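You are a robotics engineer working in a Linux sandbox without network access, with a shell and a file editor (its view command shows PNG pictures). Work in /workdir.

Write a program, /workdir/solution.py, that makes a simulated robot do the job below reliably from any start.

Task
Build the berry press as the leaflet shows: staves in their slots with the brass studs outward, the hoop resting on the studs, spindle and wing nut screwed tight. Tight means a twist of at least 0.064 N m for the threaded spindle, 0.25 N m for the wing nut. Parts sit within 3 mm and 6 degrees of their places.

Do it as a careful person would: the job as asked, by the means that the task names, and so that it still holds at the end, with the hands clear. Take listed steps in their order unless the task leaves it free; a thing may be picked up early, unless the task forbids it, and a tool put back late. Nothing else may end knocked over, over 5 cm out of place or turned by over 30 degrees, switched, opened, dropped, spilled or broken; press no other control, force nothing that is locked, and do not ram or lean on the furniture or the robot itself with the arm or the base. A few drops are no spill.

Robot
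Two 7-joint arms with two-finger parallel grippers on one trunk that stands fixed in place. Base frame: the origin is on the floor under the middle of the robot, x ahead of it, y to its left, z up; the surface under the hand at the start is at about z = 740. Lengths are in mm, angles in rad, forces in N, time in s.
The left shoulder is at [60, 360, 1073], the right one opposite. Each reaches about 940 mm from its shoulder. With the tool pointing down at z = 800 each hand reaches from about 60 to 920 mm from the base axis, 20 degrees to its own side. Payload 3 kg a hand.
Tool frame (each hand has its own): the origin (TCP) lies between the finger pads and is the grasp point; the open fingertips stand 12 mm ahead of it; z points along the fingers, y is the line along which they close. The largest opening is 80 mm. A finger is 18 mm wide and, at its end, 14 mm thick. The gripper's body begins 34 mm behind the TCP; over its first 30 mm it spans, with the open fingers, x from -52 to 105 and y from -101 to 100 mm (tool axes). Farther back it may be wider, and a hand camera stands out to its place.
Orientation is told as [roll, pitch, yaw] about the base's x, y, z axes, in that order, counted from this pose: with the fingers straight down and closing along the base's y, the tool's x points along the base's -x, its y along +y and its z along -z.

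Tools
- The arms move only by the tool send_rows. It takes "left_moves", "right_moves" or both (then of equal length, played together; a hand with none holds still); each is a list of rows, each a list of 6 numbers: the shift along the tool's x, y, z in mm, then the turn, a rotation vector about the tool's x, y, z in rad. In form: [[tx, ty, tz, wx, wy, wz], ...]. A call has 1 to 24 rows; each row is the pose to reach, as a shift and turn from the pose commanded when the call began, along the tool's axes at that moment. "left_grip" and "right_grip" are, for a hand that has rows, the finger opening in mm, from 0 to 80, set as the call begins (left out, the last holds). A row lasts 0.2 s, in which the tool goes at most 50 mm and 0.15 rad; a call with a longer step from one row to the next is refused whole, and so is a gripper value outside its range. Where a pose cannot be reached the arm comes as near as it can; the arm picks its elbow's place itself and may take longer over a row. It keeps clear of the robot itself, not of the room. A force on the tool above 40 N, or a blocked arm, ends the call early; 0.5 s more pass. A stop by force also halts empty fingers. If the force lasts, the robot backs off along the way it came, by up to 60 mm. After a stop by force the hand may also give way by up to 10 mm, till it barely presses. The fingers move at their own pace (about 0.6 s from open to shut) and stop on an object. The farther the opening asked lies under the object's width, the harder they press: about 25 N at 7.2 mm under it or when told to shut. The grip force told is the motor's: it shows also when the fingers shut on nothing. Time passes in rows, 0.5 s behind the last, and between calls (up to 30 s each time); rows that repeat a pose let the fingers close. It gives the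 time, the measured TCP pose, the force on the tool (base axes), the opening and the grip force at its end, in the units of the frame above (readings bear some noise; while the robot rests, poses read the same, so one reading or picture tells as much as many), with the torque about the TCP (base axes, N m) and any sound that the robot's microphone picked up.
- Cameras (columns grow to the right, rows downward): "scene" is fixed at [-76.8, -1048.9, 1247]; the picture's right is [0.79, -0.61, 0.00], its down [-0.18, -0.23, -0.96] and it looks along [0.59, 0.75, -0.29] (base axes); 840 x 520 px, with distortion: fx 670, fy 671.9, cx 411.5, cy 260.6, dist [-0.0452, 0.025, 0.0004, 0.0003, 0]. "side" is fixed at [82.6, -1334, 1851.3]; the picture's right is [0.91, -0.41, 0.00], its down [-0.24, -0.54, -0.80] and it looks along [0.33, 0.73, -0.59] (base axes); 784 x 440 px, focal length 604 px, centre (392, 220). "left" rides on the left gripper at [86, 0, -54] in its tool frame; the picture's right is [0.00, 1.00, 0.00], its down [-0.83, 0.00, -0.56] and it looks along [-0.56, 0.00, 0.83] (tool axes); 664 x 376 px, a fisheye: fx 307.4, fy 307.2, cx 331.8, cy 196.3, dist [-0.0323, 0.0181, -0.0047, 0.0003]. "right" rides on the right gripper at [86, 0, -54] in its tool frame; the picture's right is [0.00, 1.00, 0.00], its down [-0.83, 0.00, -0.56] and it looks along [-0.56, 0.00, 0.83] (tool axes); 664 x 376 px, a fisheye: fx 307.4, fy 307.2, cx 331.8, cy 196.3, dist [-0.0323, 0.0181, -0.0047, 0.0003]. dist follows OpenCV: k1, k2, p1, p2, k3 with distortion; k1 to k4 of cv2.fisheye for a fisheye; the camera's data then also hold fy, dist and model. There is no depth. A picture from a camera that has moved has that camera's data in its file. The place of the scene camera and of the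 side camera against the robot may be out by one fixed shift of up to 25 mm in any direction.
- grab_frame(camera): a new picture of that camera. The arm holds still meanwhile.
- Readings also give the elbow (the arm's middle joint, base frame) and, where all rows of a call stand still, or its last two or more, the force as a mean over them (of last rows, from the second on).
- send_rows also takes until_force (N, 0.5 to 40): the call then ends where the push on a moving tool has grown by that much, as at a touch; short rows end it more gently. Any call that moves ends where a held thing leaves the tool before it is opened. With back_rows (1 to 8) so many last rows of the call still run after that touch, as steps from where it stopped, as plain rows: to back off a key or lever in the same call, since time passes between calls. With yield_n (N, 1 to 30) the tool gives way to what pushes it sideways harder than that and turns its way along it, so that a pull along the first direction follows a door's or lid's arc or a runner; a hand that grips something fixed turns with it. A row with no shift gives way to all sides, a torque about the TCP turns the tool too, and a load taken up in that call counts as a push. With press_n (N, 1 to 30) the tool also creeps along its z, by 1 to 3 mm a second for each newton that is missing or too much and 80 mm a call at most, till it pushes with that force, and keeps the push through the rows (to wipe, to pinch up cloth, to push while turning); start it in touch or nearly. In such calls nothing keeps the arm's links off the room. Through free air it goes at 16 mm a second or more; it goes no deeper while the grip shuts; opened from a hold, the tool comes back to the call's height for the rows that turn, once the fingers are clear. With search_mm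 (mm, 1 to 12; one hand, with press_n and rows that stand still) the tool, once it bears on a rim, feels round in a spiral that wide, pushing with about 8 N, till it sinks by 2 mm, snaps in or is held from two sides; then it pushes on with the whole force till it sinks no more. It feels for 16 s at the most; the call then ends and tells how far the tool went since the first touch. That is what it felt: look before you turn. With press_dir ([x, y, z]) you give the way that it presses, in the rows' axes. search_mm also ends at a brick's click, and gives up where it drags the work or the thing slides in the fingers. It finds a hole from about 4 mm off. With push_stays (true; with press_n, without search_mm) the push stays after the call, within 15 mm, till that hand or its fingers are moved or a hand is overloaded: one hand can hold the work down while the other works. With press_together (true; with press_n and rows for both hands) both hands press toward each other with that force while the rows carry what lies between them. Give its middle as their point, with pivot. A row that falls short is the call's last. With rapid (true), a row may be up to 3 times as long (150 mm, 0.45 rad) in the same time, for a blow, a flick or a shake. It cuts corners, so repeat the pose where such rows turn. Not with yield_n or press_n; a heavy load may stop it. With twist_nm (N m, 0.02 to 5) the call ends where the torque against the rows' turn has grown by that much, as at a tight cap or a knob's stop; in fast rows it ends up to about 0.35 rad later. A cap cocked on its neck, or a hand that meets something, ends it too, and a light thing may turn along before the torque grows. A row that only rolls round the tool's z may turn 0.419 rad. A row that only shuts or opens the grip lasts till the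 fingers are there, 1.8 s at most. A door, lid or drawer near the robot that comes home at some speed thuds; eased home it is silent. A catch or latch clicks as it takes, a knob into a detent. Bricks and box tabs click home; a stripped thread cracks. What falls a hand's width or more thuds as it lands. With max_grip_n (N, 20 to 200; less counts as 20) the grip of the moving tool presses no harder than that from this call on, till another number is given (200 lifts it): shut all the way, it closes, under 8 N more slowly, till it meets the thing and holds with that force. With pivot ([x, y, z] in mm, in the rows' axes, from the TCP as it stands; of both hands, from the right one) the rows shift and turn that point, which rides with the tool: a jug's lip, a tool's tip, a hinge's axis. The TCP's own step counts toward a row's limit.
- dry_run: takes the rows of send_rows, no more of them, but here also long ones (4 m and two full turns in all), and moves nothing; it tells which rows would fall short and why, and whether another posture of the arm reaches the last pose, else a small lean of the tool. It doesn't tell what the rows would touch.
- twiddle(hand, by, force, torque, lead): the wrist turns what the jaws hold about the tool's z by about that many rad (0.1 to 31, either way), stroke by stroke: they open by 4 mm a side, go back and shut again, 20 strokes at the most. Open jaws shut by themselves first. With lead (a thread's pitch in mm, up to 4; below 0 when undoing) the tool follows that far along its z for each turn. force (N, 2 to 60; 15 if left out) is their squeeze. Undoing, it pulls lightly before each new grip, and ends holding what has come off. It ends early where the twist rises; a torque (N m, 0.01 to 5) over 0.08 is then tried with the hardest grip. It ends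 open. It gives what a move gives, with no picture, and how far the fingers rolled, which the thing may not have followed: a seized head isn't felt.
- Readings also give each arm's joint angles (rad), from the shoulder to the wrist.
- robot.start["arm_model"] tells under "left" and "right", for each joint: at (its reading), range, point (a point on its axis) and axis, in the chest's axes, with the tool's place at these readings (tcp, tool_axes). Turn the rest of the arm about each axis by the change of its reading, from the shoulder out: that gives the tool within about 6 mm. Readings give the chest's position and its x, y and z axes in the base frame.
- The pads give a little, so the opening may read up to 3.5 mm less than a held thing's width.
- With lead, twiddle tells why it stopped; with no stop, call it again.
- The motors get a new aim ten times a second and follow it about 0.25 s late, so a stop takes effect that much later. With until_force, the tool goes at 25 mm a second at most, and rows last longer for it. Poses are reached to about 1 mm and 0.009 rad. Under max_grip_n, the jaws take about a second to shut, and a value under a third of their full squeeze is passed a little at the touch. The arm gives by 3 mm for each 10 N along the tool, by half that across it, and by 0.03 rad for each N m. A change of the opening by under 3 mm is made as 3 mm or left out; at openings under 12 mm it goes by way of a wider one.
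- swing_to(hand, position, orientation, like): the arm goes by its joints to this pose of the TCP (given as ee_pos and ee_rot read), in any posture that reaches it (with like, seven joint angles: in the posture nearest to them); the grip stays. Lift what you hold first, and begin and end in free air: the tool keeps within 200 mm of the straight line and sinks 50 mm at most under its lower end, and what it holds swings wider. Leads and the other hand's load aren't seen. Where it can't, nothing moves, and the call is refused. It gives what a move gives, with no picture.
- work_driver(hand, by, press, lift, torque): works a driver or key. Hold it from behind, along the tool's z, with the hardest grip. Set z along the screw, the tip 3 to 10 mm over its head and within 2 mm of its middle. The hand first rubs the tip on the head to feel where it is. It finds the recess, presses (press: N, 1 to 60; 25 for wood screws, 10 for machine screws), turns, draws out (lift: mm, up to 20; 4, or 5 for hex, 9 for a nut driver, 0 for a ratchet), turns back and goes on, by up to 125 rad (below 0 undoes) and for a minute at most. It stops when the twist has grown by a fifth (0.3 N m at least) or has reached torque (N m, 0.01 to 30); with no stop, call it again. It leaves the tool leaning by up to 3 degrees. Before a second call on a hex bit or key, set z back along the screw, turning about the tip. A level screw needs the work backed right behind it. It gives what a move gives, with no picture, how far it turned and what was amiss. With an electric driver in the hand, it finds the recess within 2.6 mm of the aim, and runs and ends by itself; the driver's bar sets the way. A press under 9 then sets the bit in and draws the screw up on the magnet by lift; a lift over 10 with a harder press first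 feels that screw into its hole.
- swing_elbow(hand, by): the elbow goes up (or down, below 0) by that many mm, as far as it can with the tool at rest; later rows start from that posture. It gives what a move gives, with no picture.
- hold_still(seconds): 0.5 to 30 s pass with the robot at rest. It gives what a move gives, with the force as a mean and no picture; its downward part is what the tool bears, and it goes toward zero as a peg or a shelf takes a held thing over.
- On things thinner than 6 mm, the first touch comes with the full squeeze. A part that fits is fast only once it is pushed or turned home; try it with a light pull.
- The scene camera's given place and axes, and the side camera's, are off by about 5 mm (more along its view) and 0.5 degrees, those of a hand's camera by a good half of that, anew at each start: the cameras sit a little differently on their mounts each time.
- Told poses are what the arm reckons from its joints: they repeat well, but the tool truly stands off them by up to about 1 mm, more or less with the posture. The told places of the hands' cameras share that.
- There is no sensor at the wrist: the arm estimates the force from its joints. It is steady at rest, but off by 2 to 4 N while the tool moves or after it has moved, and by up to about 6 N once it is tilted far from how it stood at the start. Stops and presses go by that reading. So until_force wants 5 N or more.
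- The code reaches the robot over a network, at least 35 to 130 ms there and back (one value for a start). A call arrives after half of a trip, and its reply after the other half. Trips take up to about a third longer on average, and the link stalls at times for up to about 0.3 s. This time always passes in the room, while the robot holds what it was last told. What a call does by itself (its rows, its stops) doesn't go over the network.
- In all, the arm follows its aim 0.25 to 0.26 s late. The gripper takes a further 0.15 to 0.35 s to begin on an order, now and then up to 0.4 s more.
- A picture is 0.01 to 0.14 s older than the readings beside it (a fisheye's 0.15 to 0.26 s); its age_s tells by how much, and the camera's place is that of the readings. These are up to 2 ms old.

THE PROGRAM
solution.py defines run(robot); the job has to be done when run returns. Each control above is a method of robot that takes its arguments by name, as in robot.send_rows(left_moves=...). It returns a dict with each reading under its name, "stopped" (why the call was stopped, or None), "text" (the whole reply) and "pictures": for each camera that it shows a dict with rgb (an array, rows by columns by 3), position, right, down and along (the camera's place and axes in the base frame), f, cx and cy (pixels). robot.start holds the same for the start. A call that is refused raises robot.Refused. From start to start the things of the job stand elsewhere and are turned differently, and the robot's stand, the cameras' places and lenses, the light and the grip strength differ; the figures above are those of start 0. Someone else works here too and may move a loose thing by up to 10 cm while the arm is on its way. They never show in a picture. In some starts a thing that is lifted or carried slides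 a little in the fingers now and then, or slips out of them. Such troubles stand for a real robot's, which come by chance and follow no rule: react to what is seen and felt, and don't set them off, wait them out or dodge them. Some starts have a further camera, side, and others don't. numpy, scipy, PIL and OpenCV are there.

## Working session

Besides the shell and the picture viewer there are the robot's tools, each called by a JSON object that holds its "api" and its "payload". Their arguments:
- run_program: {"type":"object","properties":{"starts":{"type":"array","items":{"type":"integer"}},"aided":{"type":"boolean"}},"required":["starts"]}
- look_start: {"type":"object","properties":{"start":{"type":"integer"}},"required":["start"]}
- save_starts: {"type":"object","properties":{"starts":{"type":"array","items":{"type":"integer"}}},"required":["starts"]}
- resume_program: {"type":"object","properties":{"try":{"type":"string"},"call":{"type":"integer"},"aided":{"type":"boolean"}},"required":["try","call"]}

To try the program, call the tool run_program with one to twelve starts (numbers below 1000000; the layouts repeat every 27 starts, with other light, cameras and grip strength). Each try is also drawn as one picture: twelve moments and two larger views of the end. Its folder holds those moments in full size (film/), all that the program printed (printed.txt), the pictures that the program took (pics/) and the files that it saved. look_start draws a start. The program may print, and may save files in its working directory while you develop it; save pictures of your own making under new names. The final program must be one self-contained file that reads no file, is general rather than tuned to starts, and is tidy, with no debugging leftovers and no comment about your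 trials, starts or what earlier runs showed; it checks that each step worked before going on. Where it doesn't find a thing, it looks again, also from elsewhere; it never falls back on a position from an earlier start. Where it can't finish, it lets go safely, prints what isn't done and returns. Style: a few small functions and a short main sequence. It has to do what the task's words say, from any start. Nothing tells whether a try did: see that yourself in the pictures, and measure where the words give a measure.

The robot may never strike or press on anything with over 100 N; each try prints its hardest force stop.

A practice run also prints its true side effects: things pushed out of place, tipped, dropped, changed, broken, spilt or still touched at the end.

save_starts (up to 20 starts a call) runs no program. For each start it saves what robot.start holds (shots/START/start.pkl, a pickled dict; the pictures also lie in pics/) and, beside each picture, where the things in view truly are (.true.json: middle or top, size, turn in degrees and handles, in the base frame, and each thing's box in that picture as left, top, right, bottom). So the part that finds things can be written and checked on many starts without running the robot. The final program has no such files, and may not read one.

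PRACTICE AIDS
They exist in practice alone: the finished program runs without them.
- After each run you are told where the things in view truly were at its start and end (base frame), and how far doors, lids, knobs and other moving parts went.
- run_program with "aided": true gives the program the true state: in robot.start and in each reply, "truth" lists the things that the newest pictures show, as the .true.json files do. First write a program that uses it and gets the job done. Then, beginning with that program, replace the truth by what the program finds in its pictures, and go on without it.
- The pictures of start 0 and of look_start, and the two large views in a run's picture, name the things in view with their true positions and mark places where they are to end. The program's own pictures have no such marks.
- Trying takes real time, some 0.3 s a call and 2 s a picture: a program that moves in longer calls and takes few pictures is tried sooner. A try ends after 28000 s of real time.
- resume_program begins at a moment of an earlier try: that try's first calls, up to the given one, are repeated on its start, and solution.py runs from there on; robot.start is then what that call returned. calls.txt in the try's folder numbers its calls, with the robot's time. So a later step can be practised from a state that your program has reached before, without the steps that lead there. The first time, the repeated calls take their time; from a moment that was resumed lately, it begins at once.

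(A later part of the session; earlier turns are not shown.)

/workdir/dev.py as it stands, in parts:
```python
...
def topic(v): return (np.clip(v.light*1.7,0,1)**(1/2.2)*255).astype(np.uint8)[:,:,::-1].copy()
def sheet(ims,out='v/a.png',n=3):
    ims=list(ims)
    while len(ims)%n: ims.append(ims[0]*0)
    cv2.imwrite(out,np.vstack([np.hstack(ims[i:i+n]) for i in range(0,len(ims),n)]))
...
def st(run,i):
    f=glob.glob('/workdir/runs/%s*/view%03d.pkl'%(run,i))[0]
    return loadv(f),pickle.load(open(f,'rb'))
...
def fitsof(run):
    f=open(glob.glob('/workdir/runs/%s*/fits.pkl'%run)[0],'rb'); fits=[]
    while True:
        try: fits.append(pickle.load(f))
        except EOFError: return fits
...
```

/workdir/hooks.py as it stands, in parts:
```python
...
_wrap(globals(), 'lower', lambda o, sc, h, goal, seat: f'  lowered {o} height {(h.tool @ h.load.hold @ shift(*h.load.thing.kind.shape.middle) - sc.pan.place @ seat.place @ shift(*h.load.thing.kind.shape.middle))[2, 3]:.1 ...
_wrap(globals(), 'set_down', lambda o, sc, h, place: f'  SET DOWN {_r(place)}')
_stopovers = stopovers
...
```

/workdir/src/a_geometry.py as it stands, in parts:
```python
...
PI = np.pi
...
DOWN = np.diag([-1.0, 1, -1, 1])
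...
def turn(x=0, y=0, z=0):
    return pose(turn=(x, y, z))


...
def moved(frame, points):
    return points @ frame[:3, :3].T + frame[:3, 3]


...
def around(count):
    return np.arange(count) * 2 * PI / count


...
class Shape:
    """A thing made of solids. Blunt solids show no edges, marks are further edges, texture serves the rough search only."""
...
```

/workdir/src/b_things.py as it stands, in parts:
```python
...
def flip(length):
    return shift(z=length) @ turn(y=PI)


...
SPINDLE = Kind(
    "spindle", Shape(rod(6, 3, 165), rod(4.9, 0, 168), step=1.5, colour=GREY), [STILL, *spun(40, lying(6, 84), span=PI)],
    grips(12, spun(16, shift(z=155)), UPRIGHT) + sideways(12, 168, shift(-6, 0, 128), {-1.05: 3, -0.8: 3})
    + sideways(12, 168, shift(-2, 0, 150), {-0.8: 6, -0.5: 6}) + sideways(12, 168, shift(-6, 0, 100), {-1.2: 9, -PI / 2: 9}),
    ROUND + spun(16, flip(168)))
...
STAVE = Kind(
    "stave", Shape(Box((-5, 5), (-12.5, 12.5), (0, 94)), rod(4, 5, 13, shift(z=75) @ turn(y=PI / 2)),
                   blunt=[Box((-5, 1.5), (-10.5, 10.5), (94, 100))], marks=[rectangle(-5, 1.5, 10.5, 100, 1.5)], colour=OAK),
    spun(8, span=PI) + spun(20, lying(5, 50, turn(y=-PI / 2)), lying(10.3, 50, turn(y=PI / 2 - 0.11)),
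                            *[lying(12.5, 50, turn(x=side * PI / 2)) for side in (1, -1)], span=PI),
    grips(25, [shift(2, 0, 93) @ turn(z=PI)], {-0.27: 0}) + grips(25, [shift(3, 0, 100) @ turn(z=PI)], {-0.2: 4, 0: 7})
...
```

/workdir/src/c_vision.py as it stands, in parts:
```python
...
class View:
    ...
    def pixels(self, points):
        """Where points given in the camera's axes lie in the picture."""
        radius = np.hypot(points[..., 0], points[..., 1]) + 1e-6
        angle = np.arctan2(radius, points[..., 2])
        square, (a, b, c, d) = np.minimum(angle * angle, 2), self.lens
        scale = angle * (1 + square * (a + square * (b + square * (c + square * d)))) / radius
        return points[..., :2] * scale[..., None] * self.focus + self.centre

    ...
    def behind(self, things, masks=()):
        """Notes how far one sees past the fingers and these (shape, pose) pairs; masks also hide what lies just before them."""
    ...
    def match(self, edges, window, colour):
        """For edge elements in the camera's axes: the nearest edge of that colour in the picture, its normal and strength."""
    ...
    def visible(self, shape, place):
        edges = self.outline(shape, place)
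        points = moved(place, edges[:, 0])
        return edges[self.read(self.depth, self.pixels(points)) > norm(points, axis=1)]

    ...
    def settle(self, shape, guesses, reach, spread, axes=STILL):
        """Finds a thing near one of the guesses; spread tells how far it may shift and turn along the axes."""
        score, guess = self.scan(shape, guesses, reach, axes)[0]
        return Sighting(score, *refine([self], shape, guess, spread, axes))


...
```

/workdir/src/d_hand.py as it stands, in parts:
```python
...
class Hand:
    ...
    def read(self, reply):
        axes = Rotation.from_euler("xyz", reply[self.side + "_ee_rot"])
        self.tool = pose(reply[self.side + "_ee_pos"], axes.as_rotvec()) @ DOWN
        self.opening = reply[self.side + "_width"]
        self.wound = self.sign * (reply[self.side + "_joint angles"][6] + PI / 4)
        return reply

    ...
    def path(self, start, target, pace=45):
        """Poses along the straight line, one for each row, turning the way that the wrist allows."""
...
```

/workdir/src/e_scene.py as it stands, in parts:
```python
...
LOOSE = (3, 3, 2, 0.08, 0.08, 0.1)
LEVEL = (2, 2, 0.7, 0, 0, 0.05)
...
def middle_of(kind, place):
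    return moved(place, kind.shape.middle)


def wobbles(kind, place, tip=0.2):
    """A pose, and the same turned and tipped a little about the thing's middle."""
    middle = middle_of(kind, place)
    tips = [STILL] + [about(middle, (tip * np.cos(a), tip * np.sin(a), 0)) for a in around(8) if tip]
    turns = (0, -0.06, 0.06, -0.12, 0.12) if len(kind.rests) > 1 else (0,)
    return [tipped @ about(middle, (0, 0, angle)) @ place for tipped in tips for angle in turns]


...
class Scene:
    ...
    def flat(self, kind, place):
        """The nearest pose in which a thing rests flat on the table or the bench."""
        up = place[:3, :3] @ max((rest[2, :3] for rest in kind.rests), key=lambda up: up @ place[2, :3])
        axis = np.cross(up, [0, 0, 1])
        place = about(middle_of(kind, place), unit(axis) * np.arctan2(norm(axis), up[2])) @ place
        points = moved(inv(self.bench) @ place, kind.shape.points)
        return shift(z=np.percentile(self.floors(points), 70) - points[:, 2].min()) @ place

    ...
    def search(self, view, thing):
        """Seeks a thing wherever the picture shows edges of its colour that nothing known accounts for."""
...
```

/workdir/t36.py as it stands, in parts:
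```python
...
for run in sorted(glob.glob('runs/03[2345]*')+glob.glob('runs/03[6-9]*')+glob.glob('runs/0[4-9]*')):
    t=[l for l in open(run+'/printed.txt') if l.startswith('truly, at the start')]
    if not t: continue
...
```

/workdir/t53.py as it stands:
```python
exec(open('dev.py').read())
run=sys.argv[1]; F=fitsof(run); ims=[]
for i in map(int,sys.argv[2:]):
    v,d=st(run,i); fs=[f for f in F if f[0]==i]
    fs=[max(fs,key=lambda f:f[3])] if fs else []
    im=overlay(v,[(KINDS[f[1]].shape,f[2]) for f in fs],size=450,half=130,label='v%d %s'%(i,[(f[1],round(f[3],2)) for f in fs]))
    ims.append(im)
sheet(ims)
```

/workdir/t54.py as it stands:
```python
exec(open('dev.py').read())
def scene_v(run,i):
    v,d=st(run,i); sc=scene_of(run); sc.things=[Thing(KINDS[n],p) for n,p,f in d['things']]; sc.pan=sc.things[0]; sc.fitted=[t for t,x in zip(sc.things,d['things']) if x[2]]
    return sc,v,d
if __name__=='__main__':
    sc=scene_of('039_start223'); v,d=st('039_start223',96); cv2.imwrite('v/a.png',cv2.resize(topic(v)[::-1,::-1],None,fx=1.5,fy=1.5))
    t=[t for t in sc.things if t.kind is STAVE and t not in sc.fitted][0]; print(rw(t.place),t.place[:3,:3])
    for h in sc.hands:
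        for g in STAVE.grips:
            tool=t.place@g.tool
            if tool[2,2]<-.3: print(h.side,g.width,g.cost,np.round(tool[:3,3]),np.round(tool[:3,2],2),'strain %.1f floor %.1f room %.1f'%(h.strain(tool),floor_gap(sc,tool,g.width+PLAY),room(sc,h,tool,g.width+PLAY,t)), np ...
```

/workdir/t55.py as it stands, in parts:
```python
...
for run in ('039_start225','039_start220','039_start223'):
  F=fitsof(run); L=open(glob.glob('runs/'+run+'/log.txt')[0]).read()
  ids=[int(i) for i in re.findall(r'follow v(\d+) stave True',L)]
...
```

```bash
cd /workdir && cat > sm.py <<'E'
# sm.py batch [x] : short account of each try of a batch (N=lines per try)
import sys,glob,re,os
for d in sorted(glob.glob('/workdir/runs/%s*'%sys.argv[1])):
    L=open(d+'/log.txt').read().split('\n') if os.path.exists(d+'/log.txt') else []; s=int(d.split('start')[-1])
    print('##',os.path.basename(d),'layout',s%27,'parts',sum('===' in l for l in L),[l[:60] for l in open(d+'/printed.txt').read().split('\n') if l and not l.startswith('truly')][-1:])
    part=''; n=0; last=None
    for l in L:
        if '===' in l: part=l.split('=== ')[1].split(' (')[0]
        bad=re.search(r'CONFIRM|FORCED|SET DOWN|STOPOVERS 0|PUSH|False|left the tool|crack|reach|blocked',l) or ('  ! ' in l and not re.search('twid|touch|torque grew|thud',l))
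        m=re.search(r'hold v\d+ \S* d \[(.*?)\] \[(.*?)\]',l)
        if m and (max(abs(float(x)) for x in m[1].split())>2.5 or max(abs(float(x)) for x in m[2].split())>3): bad=len(sys.argv)>2
        if bad:
            t=re.sub(r' +',' ',re.sub(r'\[(\d+) \d+s\]',r'\1',l)).replace('. ',' ').replace('.]',']').split(' from ')[0].split(' tilt ')[0]
            if 'SET DOWN' in t: t=' '.join(t.split()[:6])
            key=re.sub(r'[-\d. ]','',t)
            if key==last: continue
            last=key; n+=1
            if n<int(os.environ.get("N",9)): print('  ',part[:4],t[:110])
E
for s in 217 222 231 236 240; do N=22 python3 sm.py 040_start$s; done
```

```text
## 040_start217 layout 1 parts 9 ['Not finished: the stave is nowhere to be seen. Still to fit:']
   stav 112 FORCED DROP stave [ -1 -1 114]
   stav 127 CONFIRM v23 stave True 0.58 0.76 [666 419 802] axis [0.01 0 1 ]
   stav 139 FORCED DROP stave [-1 -1 51]
   stav 154 CONFIRM v28 stave True 0.57 0.75 [667 420 801] axis [0.01 0 1 ]
   stav 318 FORCED DROP stave [ -1 1 109]
   stav 333 CONFIRM v58 stave True 0.57 0.73 [607 193 775] axis [ 0.03 -1 -0.02]
   stav 497 INSPECT v89 False 0.84/0.52
   stav 510 CONFIRM v90 stave False 0.30 0.57 [568 49 829] axis [ 0.02 -0.02 1 ]
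   stav 539 SET DOWN [551.2 519.5 752.5
   stav 543 STOPOVERS 0 None cpu 43
   stav 555 CONFIRM v98 stave True 0.59 0.70 [593 491 753] axis [ 0.88 -0.48 -0 ]
   stav 584 CONFIRM v105 stave False 0.31 0.49 [ 513 -420 780] axis [ 0.29 -0.69 -0.67]
   stav 606 CONFIRM v110 stave True 0.35 0.79 [568 49 825] axis [-0 -0 1]
   stav 606 STOPOVERS 0 None cpu 0
   stav 620 CONFIRM v113 stave False 0.33 0.77 [568 49 825] axis [ 0 -0 1]
## 040_start222 layout 6 parts 11 ['Not finished: no hand can get at the stave. Still to fit: 1 ']
    34 CONFIRM v7 wing nut True 0.53 0.65 [ 583 -146 751] axis [-0.97 0.24 -0.02]
    46 CONFIRM v10 spring True 0.45 0.55 [ 558 -368 751] axis [ 1 -0.07 0 ]
    64 ! send r F passed its limit at 40 N (the readings are
   stav 226 FORCED DROP stave [ 0 -2 127]
   stav 242 CONFIRM v43 stave True 0.50 0.69 [635 207 801] axis [0 0 1]
   stav 255 FORCED DROP stave [-0 -0 58]
   stav 271 CONFIRM v48 stave True 0.47 0.72 [634 207 801] axis [0 0 1]
   stav 322 FORCED DROP stave [ -0 1 131]
   stav 337 CONFIRM v60 stave True 0.72 0.69 [773 107 750] axis [-0.79 0.61 -0.03]
   stav 505 STOPOVERS 0 None cpu 0
   stav 517 CONFIRM v95 stave True 0.69 0.75 [775 105 751] axis [ 0.8 -0.6 -0.04]
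   stav 517 STOPOVERS 0 None cpu 0
   stav 529 CONFIRM v98 stave True 0.70 0.75 [775 105 751] axis [ 0.8 -0.6 -0.04]
   stav 529 STOPOVERS 0 None cpu 0
   stav 541 CONFIRM v101 stave True 0.69 0.74 [775 105 752] axis [ 0.8 -0.6 -0.04]
   stav 541 STOPOVERS 0 None cpu 0
   stav 553 CONFIRM v104 stave True 0.69 0.78 [775 105 751] axis [ 0.8 -0.6 -0.04]
   stav 553 STOPOVERS 0 None cpu 0
   stav 565 CONFIRM v107 stave True 0.69 0.73 [775 106 750] axis [-0.8 0.6 0.04]
   stav 565 STOPOVERS 0 None cpu 0
   stav 577 CONFIRM v110 stave True 0.70 0.74 [775 105 752] axis [-0.8 0.6 0.04]
## 040_start231 layout 15 parts 2 ['Not finished: no hand can get at the strainer disc. Still to']
    34 CONFIRM v7 wing nut True 0.46 0.76 [ 594 -198 763] axis [0.04 0.02 1 ]
    46 CONFIRM v10 spring True 0.49 0.73 [ 591 -366 779] axis [0 0 1]
   spin 103 FORCED DROP spindle [-1 -0 65]
   spin 118 CONFIRM v24 spindle True 0.47 0.70 [ 845 -411 834] axis [0.01 0 1 ]
   spin 151 INSPECT v32 False 0.97/0.79
   spin 165 CONFIRM v33 spindle True 0.47 0.79 [627 -18 854] axis [-0 0 1]
   stra 216 ! send r the held thing left the tool [901.4, -203.9, 913.6] [1.7, -0.5, -0.6] 0.0 
   stra 230 CONFIRM v43 strainer disc True 0.64 0.69 [ 897 -204 760] axis [ 0.21 -0.01 0.98]
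   stra 239 follow v47 strainer disc False 0.04/0.05 [ 897.2 -204.3 747.2]
   stra 252 CONFIRM v48 strainer disc True 0.62 0.77 [ 959 -186 751] axis [-0.01 0 1 ]
   stra 252 STOPOVERS 0 None cpu 0
   stra 264 CONFIRM v51 strainer disc True 0.62 0.75 [ 958 -186 752] axis [-0.01 0 1 ]
   stra 264 STOPOVERS 0 None cpu 0
   stra 276 CONFIRM v54 strainer disc True 0.63 0.74 [ 959 -186 751] axis [-0.01 0 1 ]
   stra 276 STOPOVERS 0 None cpu 0
   stra 288 CONFIRM v57 strainer disc True 0.63 0.73 [ 961 -186 750] axis [-0.01 -0 1 ]
   stra 288 STOPOVERS 0 None cpu 0
   stra 300 CONFIRM v60 strainer disc True 0.62 0.76 [ 959 -186 751] axis [-0.01 0 1 ]
   stra 300 STOPOVERS 0 None cpu 0
   stra 312 CONFIRM v63 strainer disc True 0.64 0.75 [ 959 -186 751] axis [-0.01 0 1 ]
   stra 312 STOPOVERS 0 None cpu 0
## 040_start236 layout 20 parts 10 ['Not finished: no hand can get at the stave. Still to fit: 2 ']
    35 CONFIRM v7 spring True 0.37 0.47 [ 771 -294 750] axis [-0 1 0]
    56 CONFIRM v12 hoop True 0.66 0.53 [798 409 758] axis [ 0.02 -0 1 ]
   stav 178 SET DOWN [683.4 63.6 740.6
   stav 188 FORCED DROP stave [ -1 0 116]
   stav 205 CONFIRM v36 stave True 0.52 0.62 [684 60 791] axis [-0.01 0 1 ]
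   stav 335 FORCED DROP stave [-1 1 53]
   stav 350 CONFIRM v60 stave True 0.45 0.67 [673 407 800] axis [0.01 0 1 ]
   stav 362 FORCED DROP stave [ -1 1 125]
   stav 377 CONFIRM v65 stave True 0.51 0.76 [673 393 801] axis [-0 -0.33 0.95]
   stav 503 SET DOWN [ 721 343.9
   stav 511 ! send l the held thing left the tool [673.5, 355.1, 970.9] [-0.6, 0.6, 0.4] 0.0 
   stav 524 CONFIRM v92 stave True 0.62 0.77 [760 300 758] axis [ 0.79 -0.6 0.11]
   stav 528 follow v95 stave False 0.29 [720.3 344.3 752.1]
   stav 540 CONFIRM v96 stave True 0.44 0.69 [742 352 760] axis [ 0.9 -0.44 -0.01]
   stav 540 STOPOVERS 0 None cpu 0
   stav 552 CONFIRM v99 stave True 0.45 0.73 [743 352 759] axis [ 0.9 -0.44 -0.01]
   stav 569 STOPOVERS 0 None cpu 0
   stav 582 CONFIRM v106 stave True 0.45 0.75 [742 352 759] axis [ 0.9 -0.44 -0 ]
   stav 603 STOPOVERS 0 None cpu 0
   stav 616 CONFIRM v114 stave True 0.48 0.76 [742 352 760] axis [ 0.9 -0.44 -0.01]
   stav 628 STOPOVERS 0 None cpu 0
## 040_start240 layout 24 parts 1 ['Not finished: the spindle is nowhere to be seen. Still to fi']
   spin 80 ! send r the held thing left the tool [686.0, -194.8, 1016.9] [-0.5, 0.2, 0.0] 0.0 {'heard': 'thud'} 
   spin 93 CONFIRM v18 spindle False 0.45 0.53 [ 763 -200 752] axis [0.13 0.99 0.1 ]
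   spin 125 CONFIRM v26 spindle True 0.41 0.58 [ 769 -200 742] axis [0.12 0.98 0.14]
   spin 125 STOPOVERS 0 None cpu 0
   spin 137 CONFIRM v29 spindle True 0.43 0.57 [ 769 -198 742] axis [0.14 0.99 0.09]
   spin 137 STOPOVERS 0 None cpu 0
   spin 149 CONFIRM v32 spindle True 0.39 0.56 [ 769 -200 742] axis [0.12 0.98 0.14]
   spin 149 STOPOVERS 0 None cpu 0
   spin 161 CONFIRM v35 spindle True 0.41 0.63 [ 767 -200 746] axis [0.14 0.98 0.1 ]
   spin 161 STOPOVERS 0 None cpu 0
   spin 173 CONFIRM v38 spindle True 0.45 0.56 [ 765 -198 749] axis [0.18 0.98 0.03]
   spin 177 follow v41 spindle False 0.44 [ 750.4 -280.5 746.4]
   spin 189 CONFIRM v42 spindle True 0.44 0.57 [ 766 -198 748] axis [0.18 0.98 0.03]
   spin 193 follow v45 spindle False 0.43 [ 750.6 -280.7 746.1]
   spin 205 CONFIRM v46 spindle True 0.43 0.57 [ 765 -198 750] axis [0.19 0.98 0.01]
   spin 213 FORCED DROP spindle [ 0 -0 164]
   spin 228 CONFIRM v50 spindle True 0.42 0.58 [ 764 -198 751] axis [0.19 0.98 0 ]
   spin 236 follow v54 spindle False 0.49 [ 749 -283.8 747.7]
   spin 248 CONFIRM v55 spindle True 0.44 0.56 [ 764 -201 750] axis [0.16 0.99 0.06]
   spin 252 follow v58 spindle False 0.37 [ 750.6 -283.3 745.2]
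   spin 264 CONFIRM v59 spindle True 0.44 0.58 [ 765 -200 750] axis [0.16 0.99 0.05]
```

```bash
cd /workdir && cat > t57.py <<'E'
from dev import *
ims=[]
for a in sys.argv[1:]:
    run,i=a.split(':'); v,d=st(run,int(i)); im=topic(v)[::-1,::-1].copy(); cv2.putText(im,a,(4,16),0,.5,(0,255,255),1); ims.append(im)
sheet(ims,n=2)
E
python3 t57.py 040_start222:95 040_start236:99 040_start240:29 040_start231:48 040_start217:98 040_start217:89; sed -n '/^\[2[0-4][0-9] /p' runs/040_start231/log.txt | cut -c1-170; sed -n '/^\[4[6-9][0-9] /p' runs/040_start217/log.txt | cut -c1-150
```

```text
[201 314s]   steer miss [ 0.14  0.12 -0.51] rot [ 0.  0. -0.]
[203 378s]   ! twid r  [621.1, -20.9, 919.7] [-1.4, 0.0, -0.7] 19.6 {'fingers rolled': 18.5, 'strokes': 7} 
[204 423s]   ! twid r the twist at the wrist rose to the torque asked for [621.2, -21.7, 917.6] [-0.3, 0.6, 0.4] 19.6 {'fingers rolled': 6.353, 'strokes': 5} 
[208 426s]   INSPECT v41 True 0.96/0.83
[208 426s] === strainer disc (cpu 55 wall 625)
[208 426s] plan strainer disc right cost 2.2 at [ 898. -204.  746.] lean 0.58>0.80 wound 1.7>0.2
[212 433s]   follow v42 strainer disc True 0.29/0.79 [ 895.7 -204.4  748.3] tilt 13 d [-2.4 -0.8  1.9 -0.6  0.2 -0.2]
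[215 437s]   took, opening 20.6 off [-0.9  0.  -0.6 -0.  -0.1  0. ]
[216 439s]   ! send r the held thing left the tool [901.4, -203.9, 913.6] [1.7, -0.5, -0.6] 0.0  
[216 439s]   lowered True height 122.0
[217 440s]   LOST
[230 455s]   CONFIRM v43 strainer disc True 0.64 0.69 [ 897. -204.  760.] axis [ 0.21 -0.01  0.98] from [ 898. -204.  759.]
[234 459s]   follow v46 strainer disc True 0.32/0.74 [ 897.2 -204.3  747.2] tilt 12 d [ 2.4 -0.1 -1.9 -0.4  0.6  2.4]
[234 459s] plan strainer disc right cost 2.2 at [ 897. -204.  747.] lean 0.58>0.80 wound 1.8>0.2
[239 469s]   follow v47 strainer disc False 0.04/0.05 [ 897.2 -204.3  747.2] tilt 12 d [ 0.  0.  0.  0.  0. -0.]
[460 839s]   hold v83 0.57/0.51/0.58 d [ 0.8  0.2 -0.2] [-0.1  0.7  0. ]
[460 839s]   lowest 12.4 of 18.2
[464 845s]   steer miss [-0.18 -0.03  0.25] rot [0.  0.1 0.1]
[465 847s]   ! send l F touch [563.0, 48.2, 891.3] [1.9, -1.8, 0.5] 24.1  
[468 849s]   hold v84 0.59/0.49/0.60 d [ 1.7  0.4 -0.5] [-0.2  1.3  0.1]
[468 849s]   lowest 12.4 of 18.2
[473 856s]   steer miss [-0.05  0.23 -0.2 ] rot [ 0.2 -0.1  0.2]
[474 858s]   ! send l F touch [561.3, 48.0, 891.2] [1.9, -0.6, 1.7] 24.1  
[477 860s]   hold v85 0.58/0.49/0.57 d [ 0.9  0.3 -0.2] [-0.2  0.9  0.1]
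[477 860s]   lowest 12.3 of 18.2
[479 863s]   steer miss [-0.05  0.12  0.46] rot [-0.1  0.3  0.1]
[480 865s]   ! send l F touch [559.2, 47.4, 891.2] [0.9, -1.2, 1.1] 24.1  
[483 867s]   hold v86 0.57/0.48/0.62 d [ 1.   0.3 -0.4] [-0.2  0.7  0.1]
[483 867s]   lowest 12.4 of 18.2
[487 873s]   steer miss [-0.26  0.05  0.11] rot [ 0.2 -0.3  0. ]
[490 876s]   hold v87 0.56/0.49/0.60 d [ 0.6 -0.  -0.1] [ 0.1  0.5 -0. ]
[490 876s]   lowered True height 12.7
[494 880s]   OTHER WAY ROUND v88 0.47>0.78
[497 884s]   OTHER WAY ROUND v89 0.52>0.68
[497 884s]   INSPECT v89 False 0.84/0.52
```

View /workdir/v/a.png

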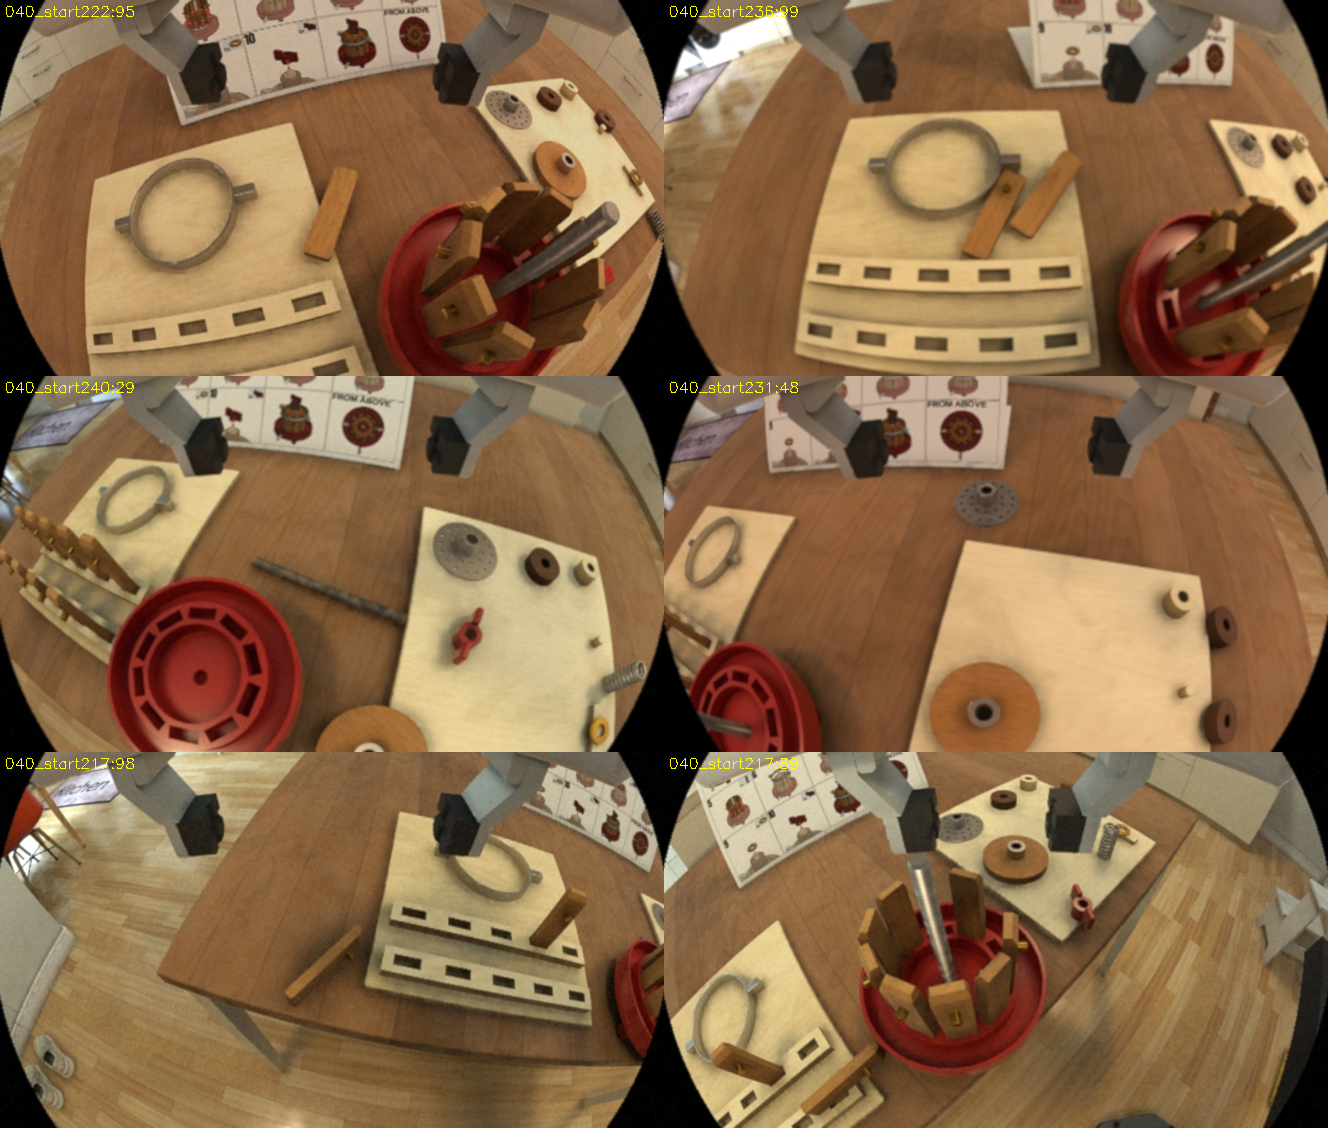

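```bash
cd /workdir && sed -n '/^\[4[2-5][0-9] /p' runs/040_start217/log.txt | cut -c1-170; python3 t53.py 040_start217 79 80 81 82 83 84
```

```text
[423 785s]   steer miss [0.02 0.16 0.11] rot [ 0.   0.2 -0.3]
[426 788s]   hold v77 0.74/0.55/0.74 d [ 0.5  0.  -0.1] [0.  0.4 0. ]
[426 788s]   lowered True height 11.2
[430 792s]   INSPECT v78 True 0.89/0.85
[430 792s] === stave (cpu 179 wall 1211)
[430 792s] plan stave left cost 8.5 at [667. 212. 751.] lean 0.25>0.20 wound -1.9>1.7
[434 799s]   follow v79 stave True 0.54 [668.3 212.6 750.5] tilt 3 d [ 1.4  0.9 -0.4  0.  -0.  -0.4]
[437 804s]   took, opening 24.1 off [ 0.8  0.  -0.5 -0.   0.1  0. ]
[442 813s]   hold v80 0.53/0.45/0.54 d [-0.   0.2 -0.8] [-0.   0.5  0. ]
[446 822s]   hold v81 0.56/0.45/0.61 d [-0.9 -0.   0. ] [ 0.  -0.7  0. ]
[446 822s]   lowest 12.5 of 18.2
[450 829s]   steer miss [0.03 0.29 0.5 ] rot [ 0.1  0.2 -0.3]
[451 830s]   ! send l F touch [562.6, 47.7, 891.5] [1.2, -1.7, 1.5] 24.1  
[454 832s]   hold v82 0.61/0.46/0.61 d [ 0.8  0.4 -0.1] [-0.2  0.7  0. ]
[454 832s]   lowest 12.4 of 18.2
[456 835s]   steer miss [-0.05 -0.21  0.09] rot [-0.3  0.1  0.1]
[457 837s]   ! send l F touch [561.6, 48.0, 891.4] [1.0, 0.1, 0.8] 24.1  
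```

View /workdir/v/a.png

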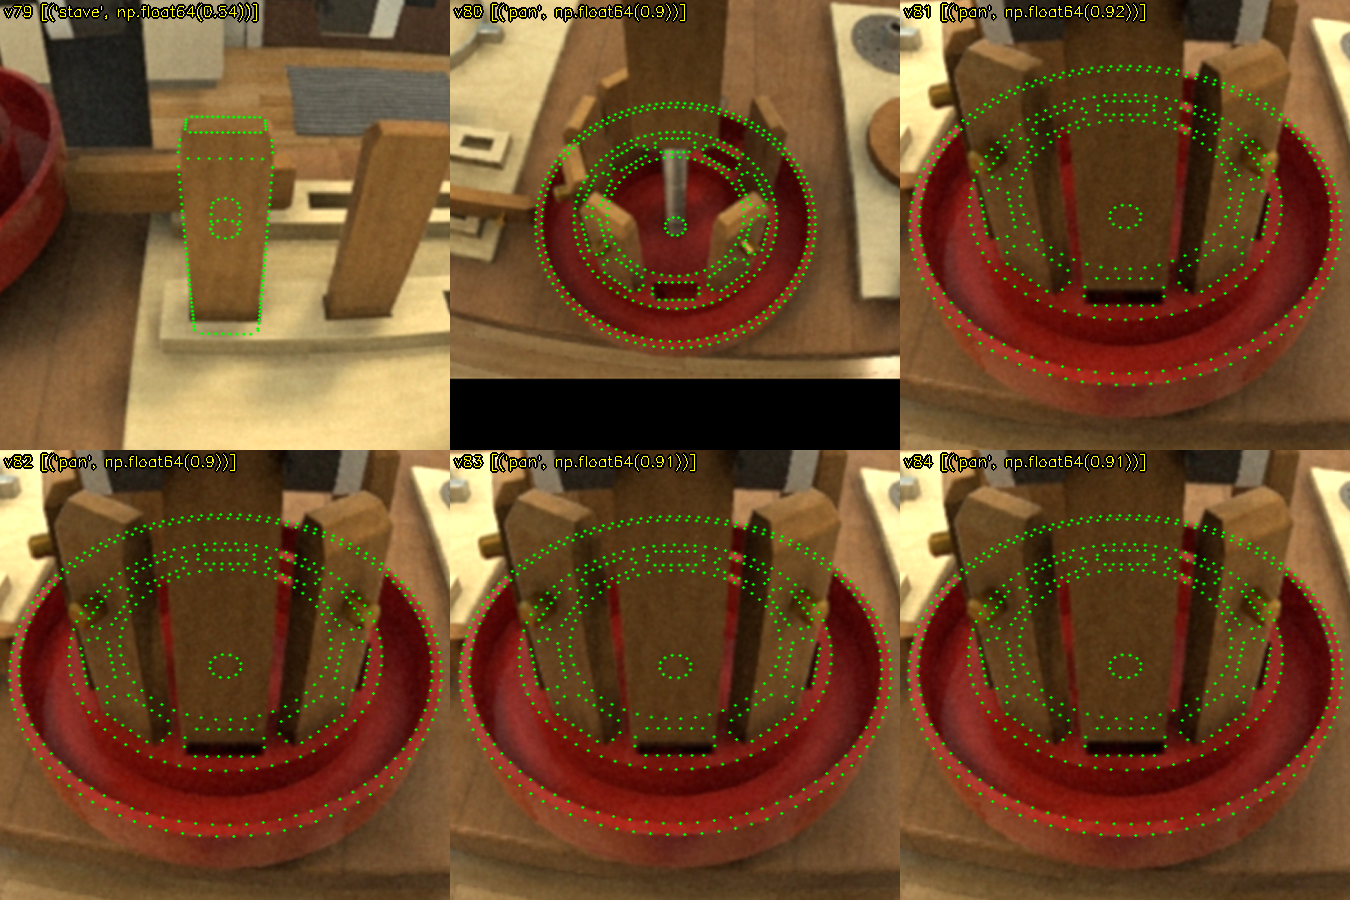

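```bash
cd /workdir && cat > t58.py <<'E'
__name__='x'
exec(open('t54.py').read())
import re
STUD=Shape(STAVE.shape.sharp[1],blunt=[STAVE.shape.sharp[0]],step=1.5)
def stud(views,place):
    out=[]
    for v in views:
        at=inv(v.camera)@place; e=v.visible(STUD,at); e=e[e[:,0,0]>6]
        if len(e)>3:
            spots,across,strength=v.match(moved(at,e),2,None); miss=((v.pixels(moved(at,e[:,0]))-spots)*across).sum(1)
            out.append(np.minimum(2*strength,1)/(1+(miss/1.2)**4))
    out=np.concatenate(out+[[]]); return len(out),(out.mean() if len(out) else 0)
T=[];W=[]
for d in sorted(glob.glob('runs/040*')+glob.glob('runs/039*')+glob.glob('runs/035*')[:6]):
  run=d[5:]; F=fitsof(run); L=open(d+'/log.txt').read()
  for i in [int(i) for i in re.findall(r'follow v(\d+) stave True[^\n]*\n[^\n]*took, opening 2',L)]:
    sc,v,dd=scene_v(run,i); f=[f for f in F if f[0]==i and f[1]=='stave']
    if not f or f[0][2][2,2]<.7: continue
    P=f[0][2]; t=min([t for t in sc.things if t.kind is STAVE and t.place is not None],key=lambda t:norm(t.place-P)); v.behind(sc.around(t))
    a=stud([v],P); b=stud([v],P@flip(100)@turn(z=PI)); T.append((a[1],a[0],run[-3:],i)); W.append(b[1])
T.sort(); print(len(T),[(round(a,2),*r) for a,*r in T[:10]]); print(np.percentile([t[0] for t in T],[10,50,90]),np.percentile(W,[10,50,90,100]))
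E
python3 t58.py; python3 t53.py 040_start240 41 45 54; python3 - <<'E'
__name__='x'
exec(open('/workdir/t54.py').read())
for i in (41,45,54,58):
    sc,v,d=scene_v('040_start240',i); t=[t for t in sc.things if t.kind is SPINDLE][0]; v.behind(sc.around(t))
    s=v.settle(SPINDLE.shape,[t.place],5,LOOSE); f=sc.flat(SPINDLE,t.place); s2=v.settle(SPINDLE.shape,wobbles(SPINDLE,f,0),12,LEVEL); print(i,np.round(s[:2],2),np.round(s2[:2],2),middle_of(SPINDLE,s2.place),s2.place[:3,2])
E
```

```text
146 [(0, 0, '148', 59), (0, 0, '155', 37), (0, 0, '155', 63), (np.float64(0.16), 25, '217', 79), (np.float64(0.27), 24, '223', 81), (np.float64(0.35), 26, '223', 77), (np.float64(0.49), 25, '220', 41), (np.float64(0.49), 26, '222', 85), (np.float64(0.52), 25, '233', 40), (np.float64(0.52), 24, '235', 37)]
[0.57  0.713 0.859] [0.    0.219 0.368 0.466]
41 [0.39 0.44] [0.43 0.43] [ 766.817 -198.809  744.622] [0.17  0.985 0.   ]
45 [0.4  0.43] [0.41 0.48] [ 767.052 -200.132  744.684] [0.169 0.986 0.   ]
54 [0.4  0.49] [0.41 0.45] [ 768.004 -197.868  744.688] [0.179 0.984 0.   ]
58 [0.4  0.37] [0.42 0.37] [ 768.388 -199.83   744.682] [0.162 0.987 0.   ]
```

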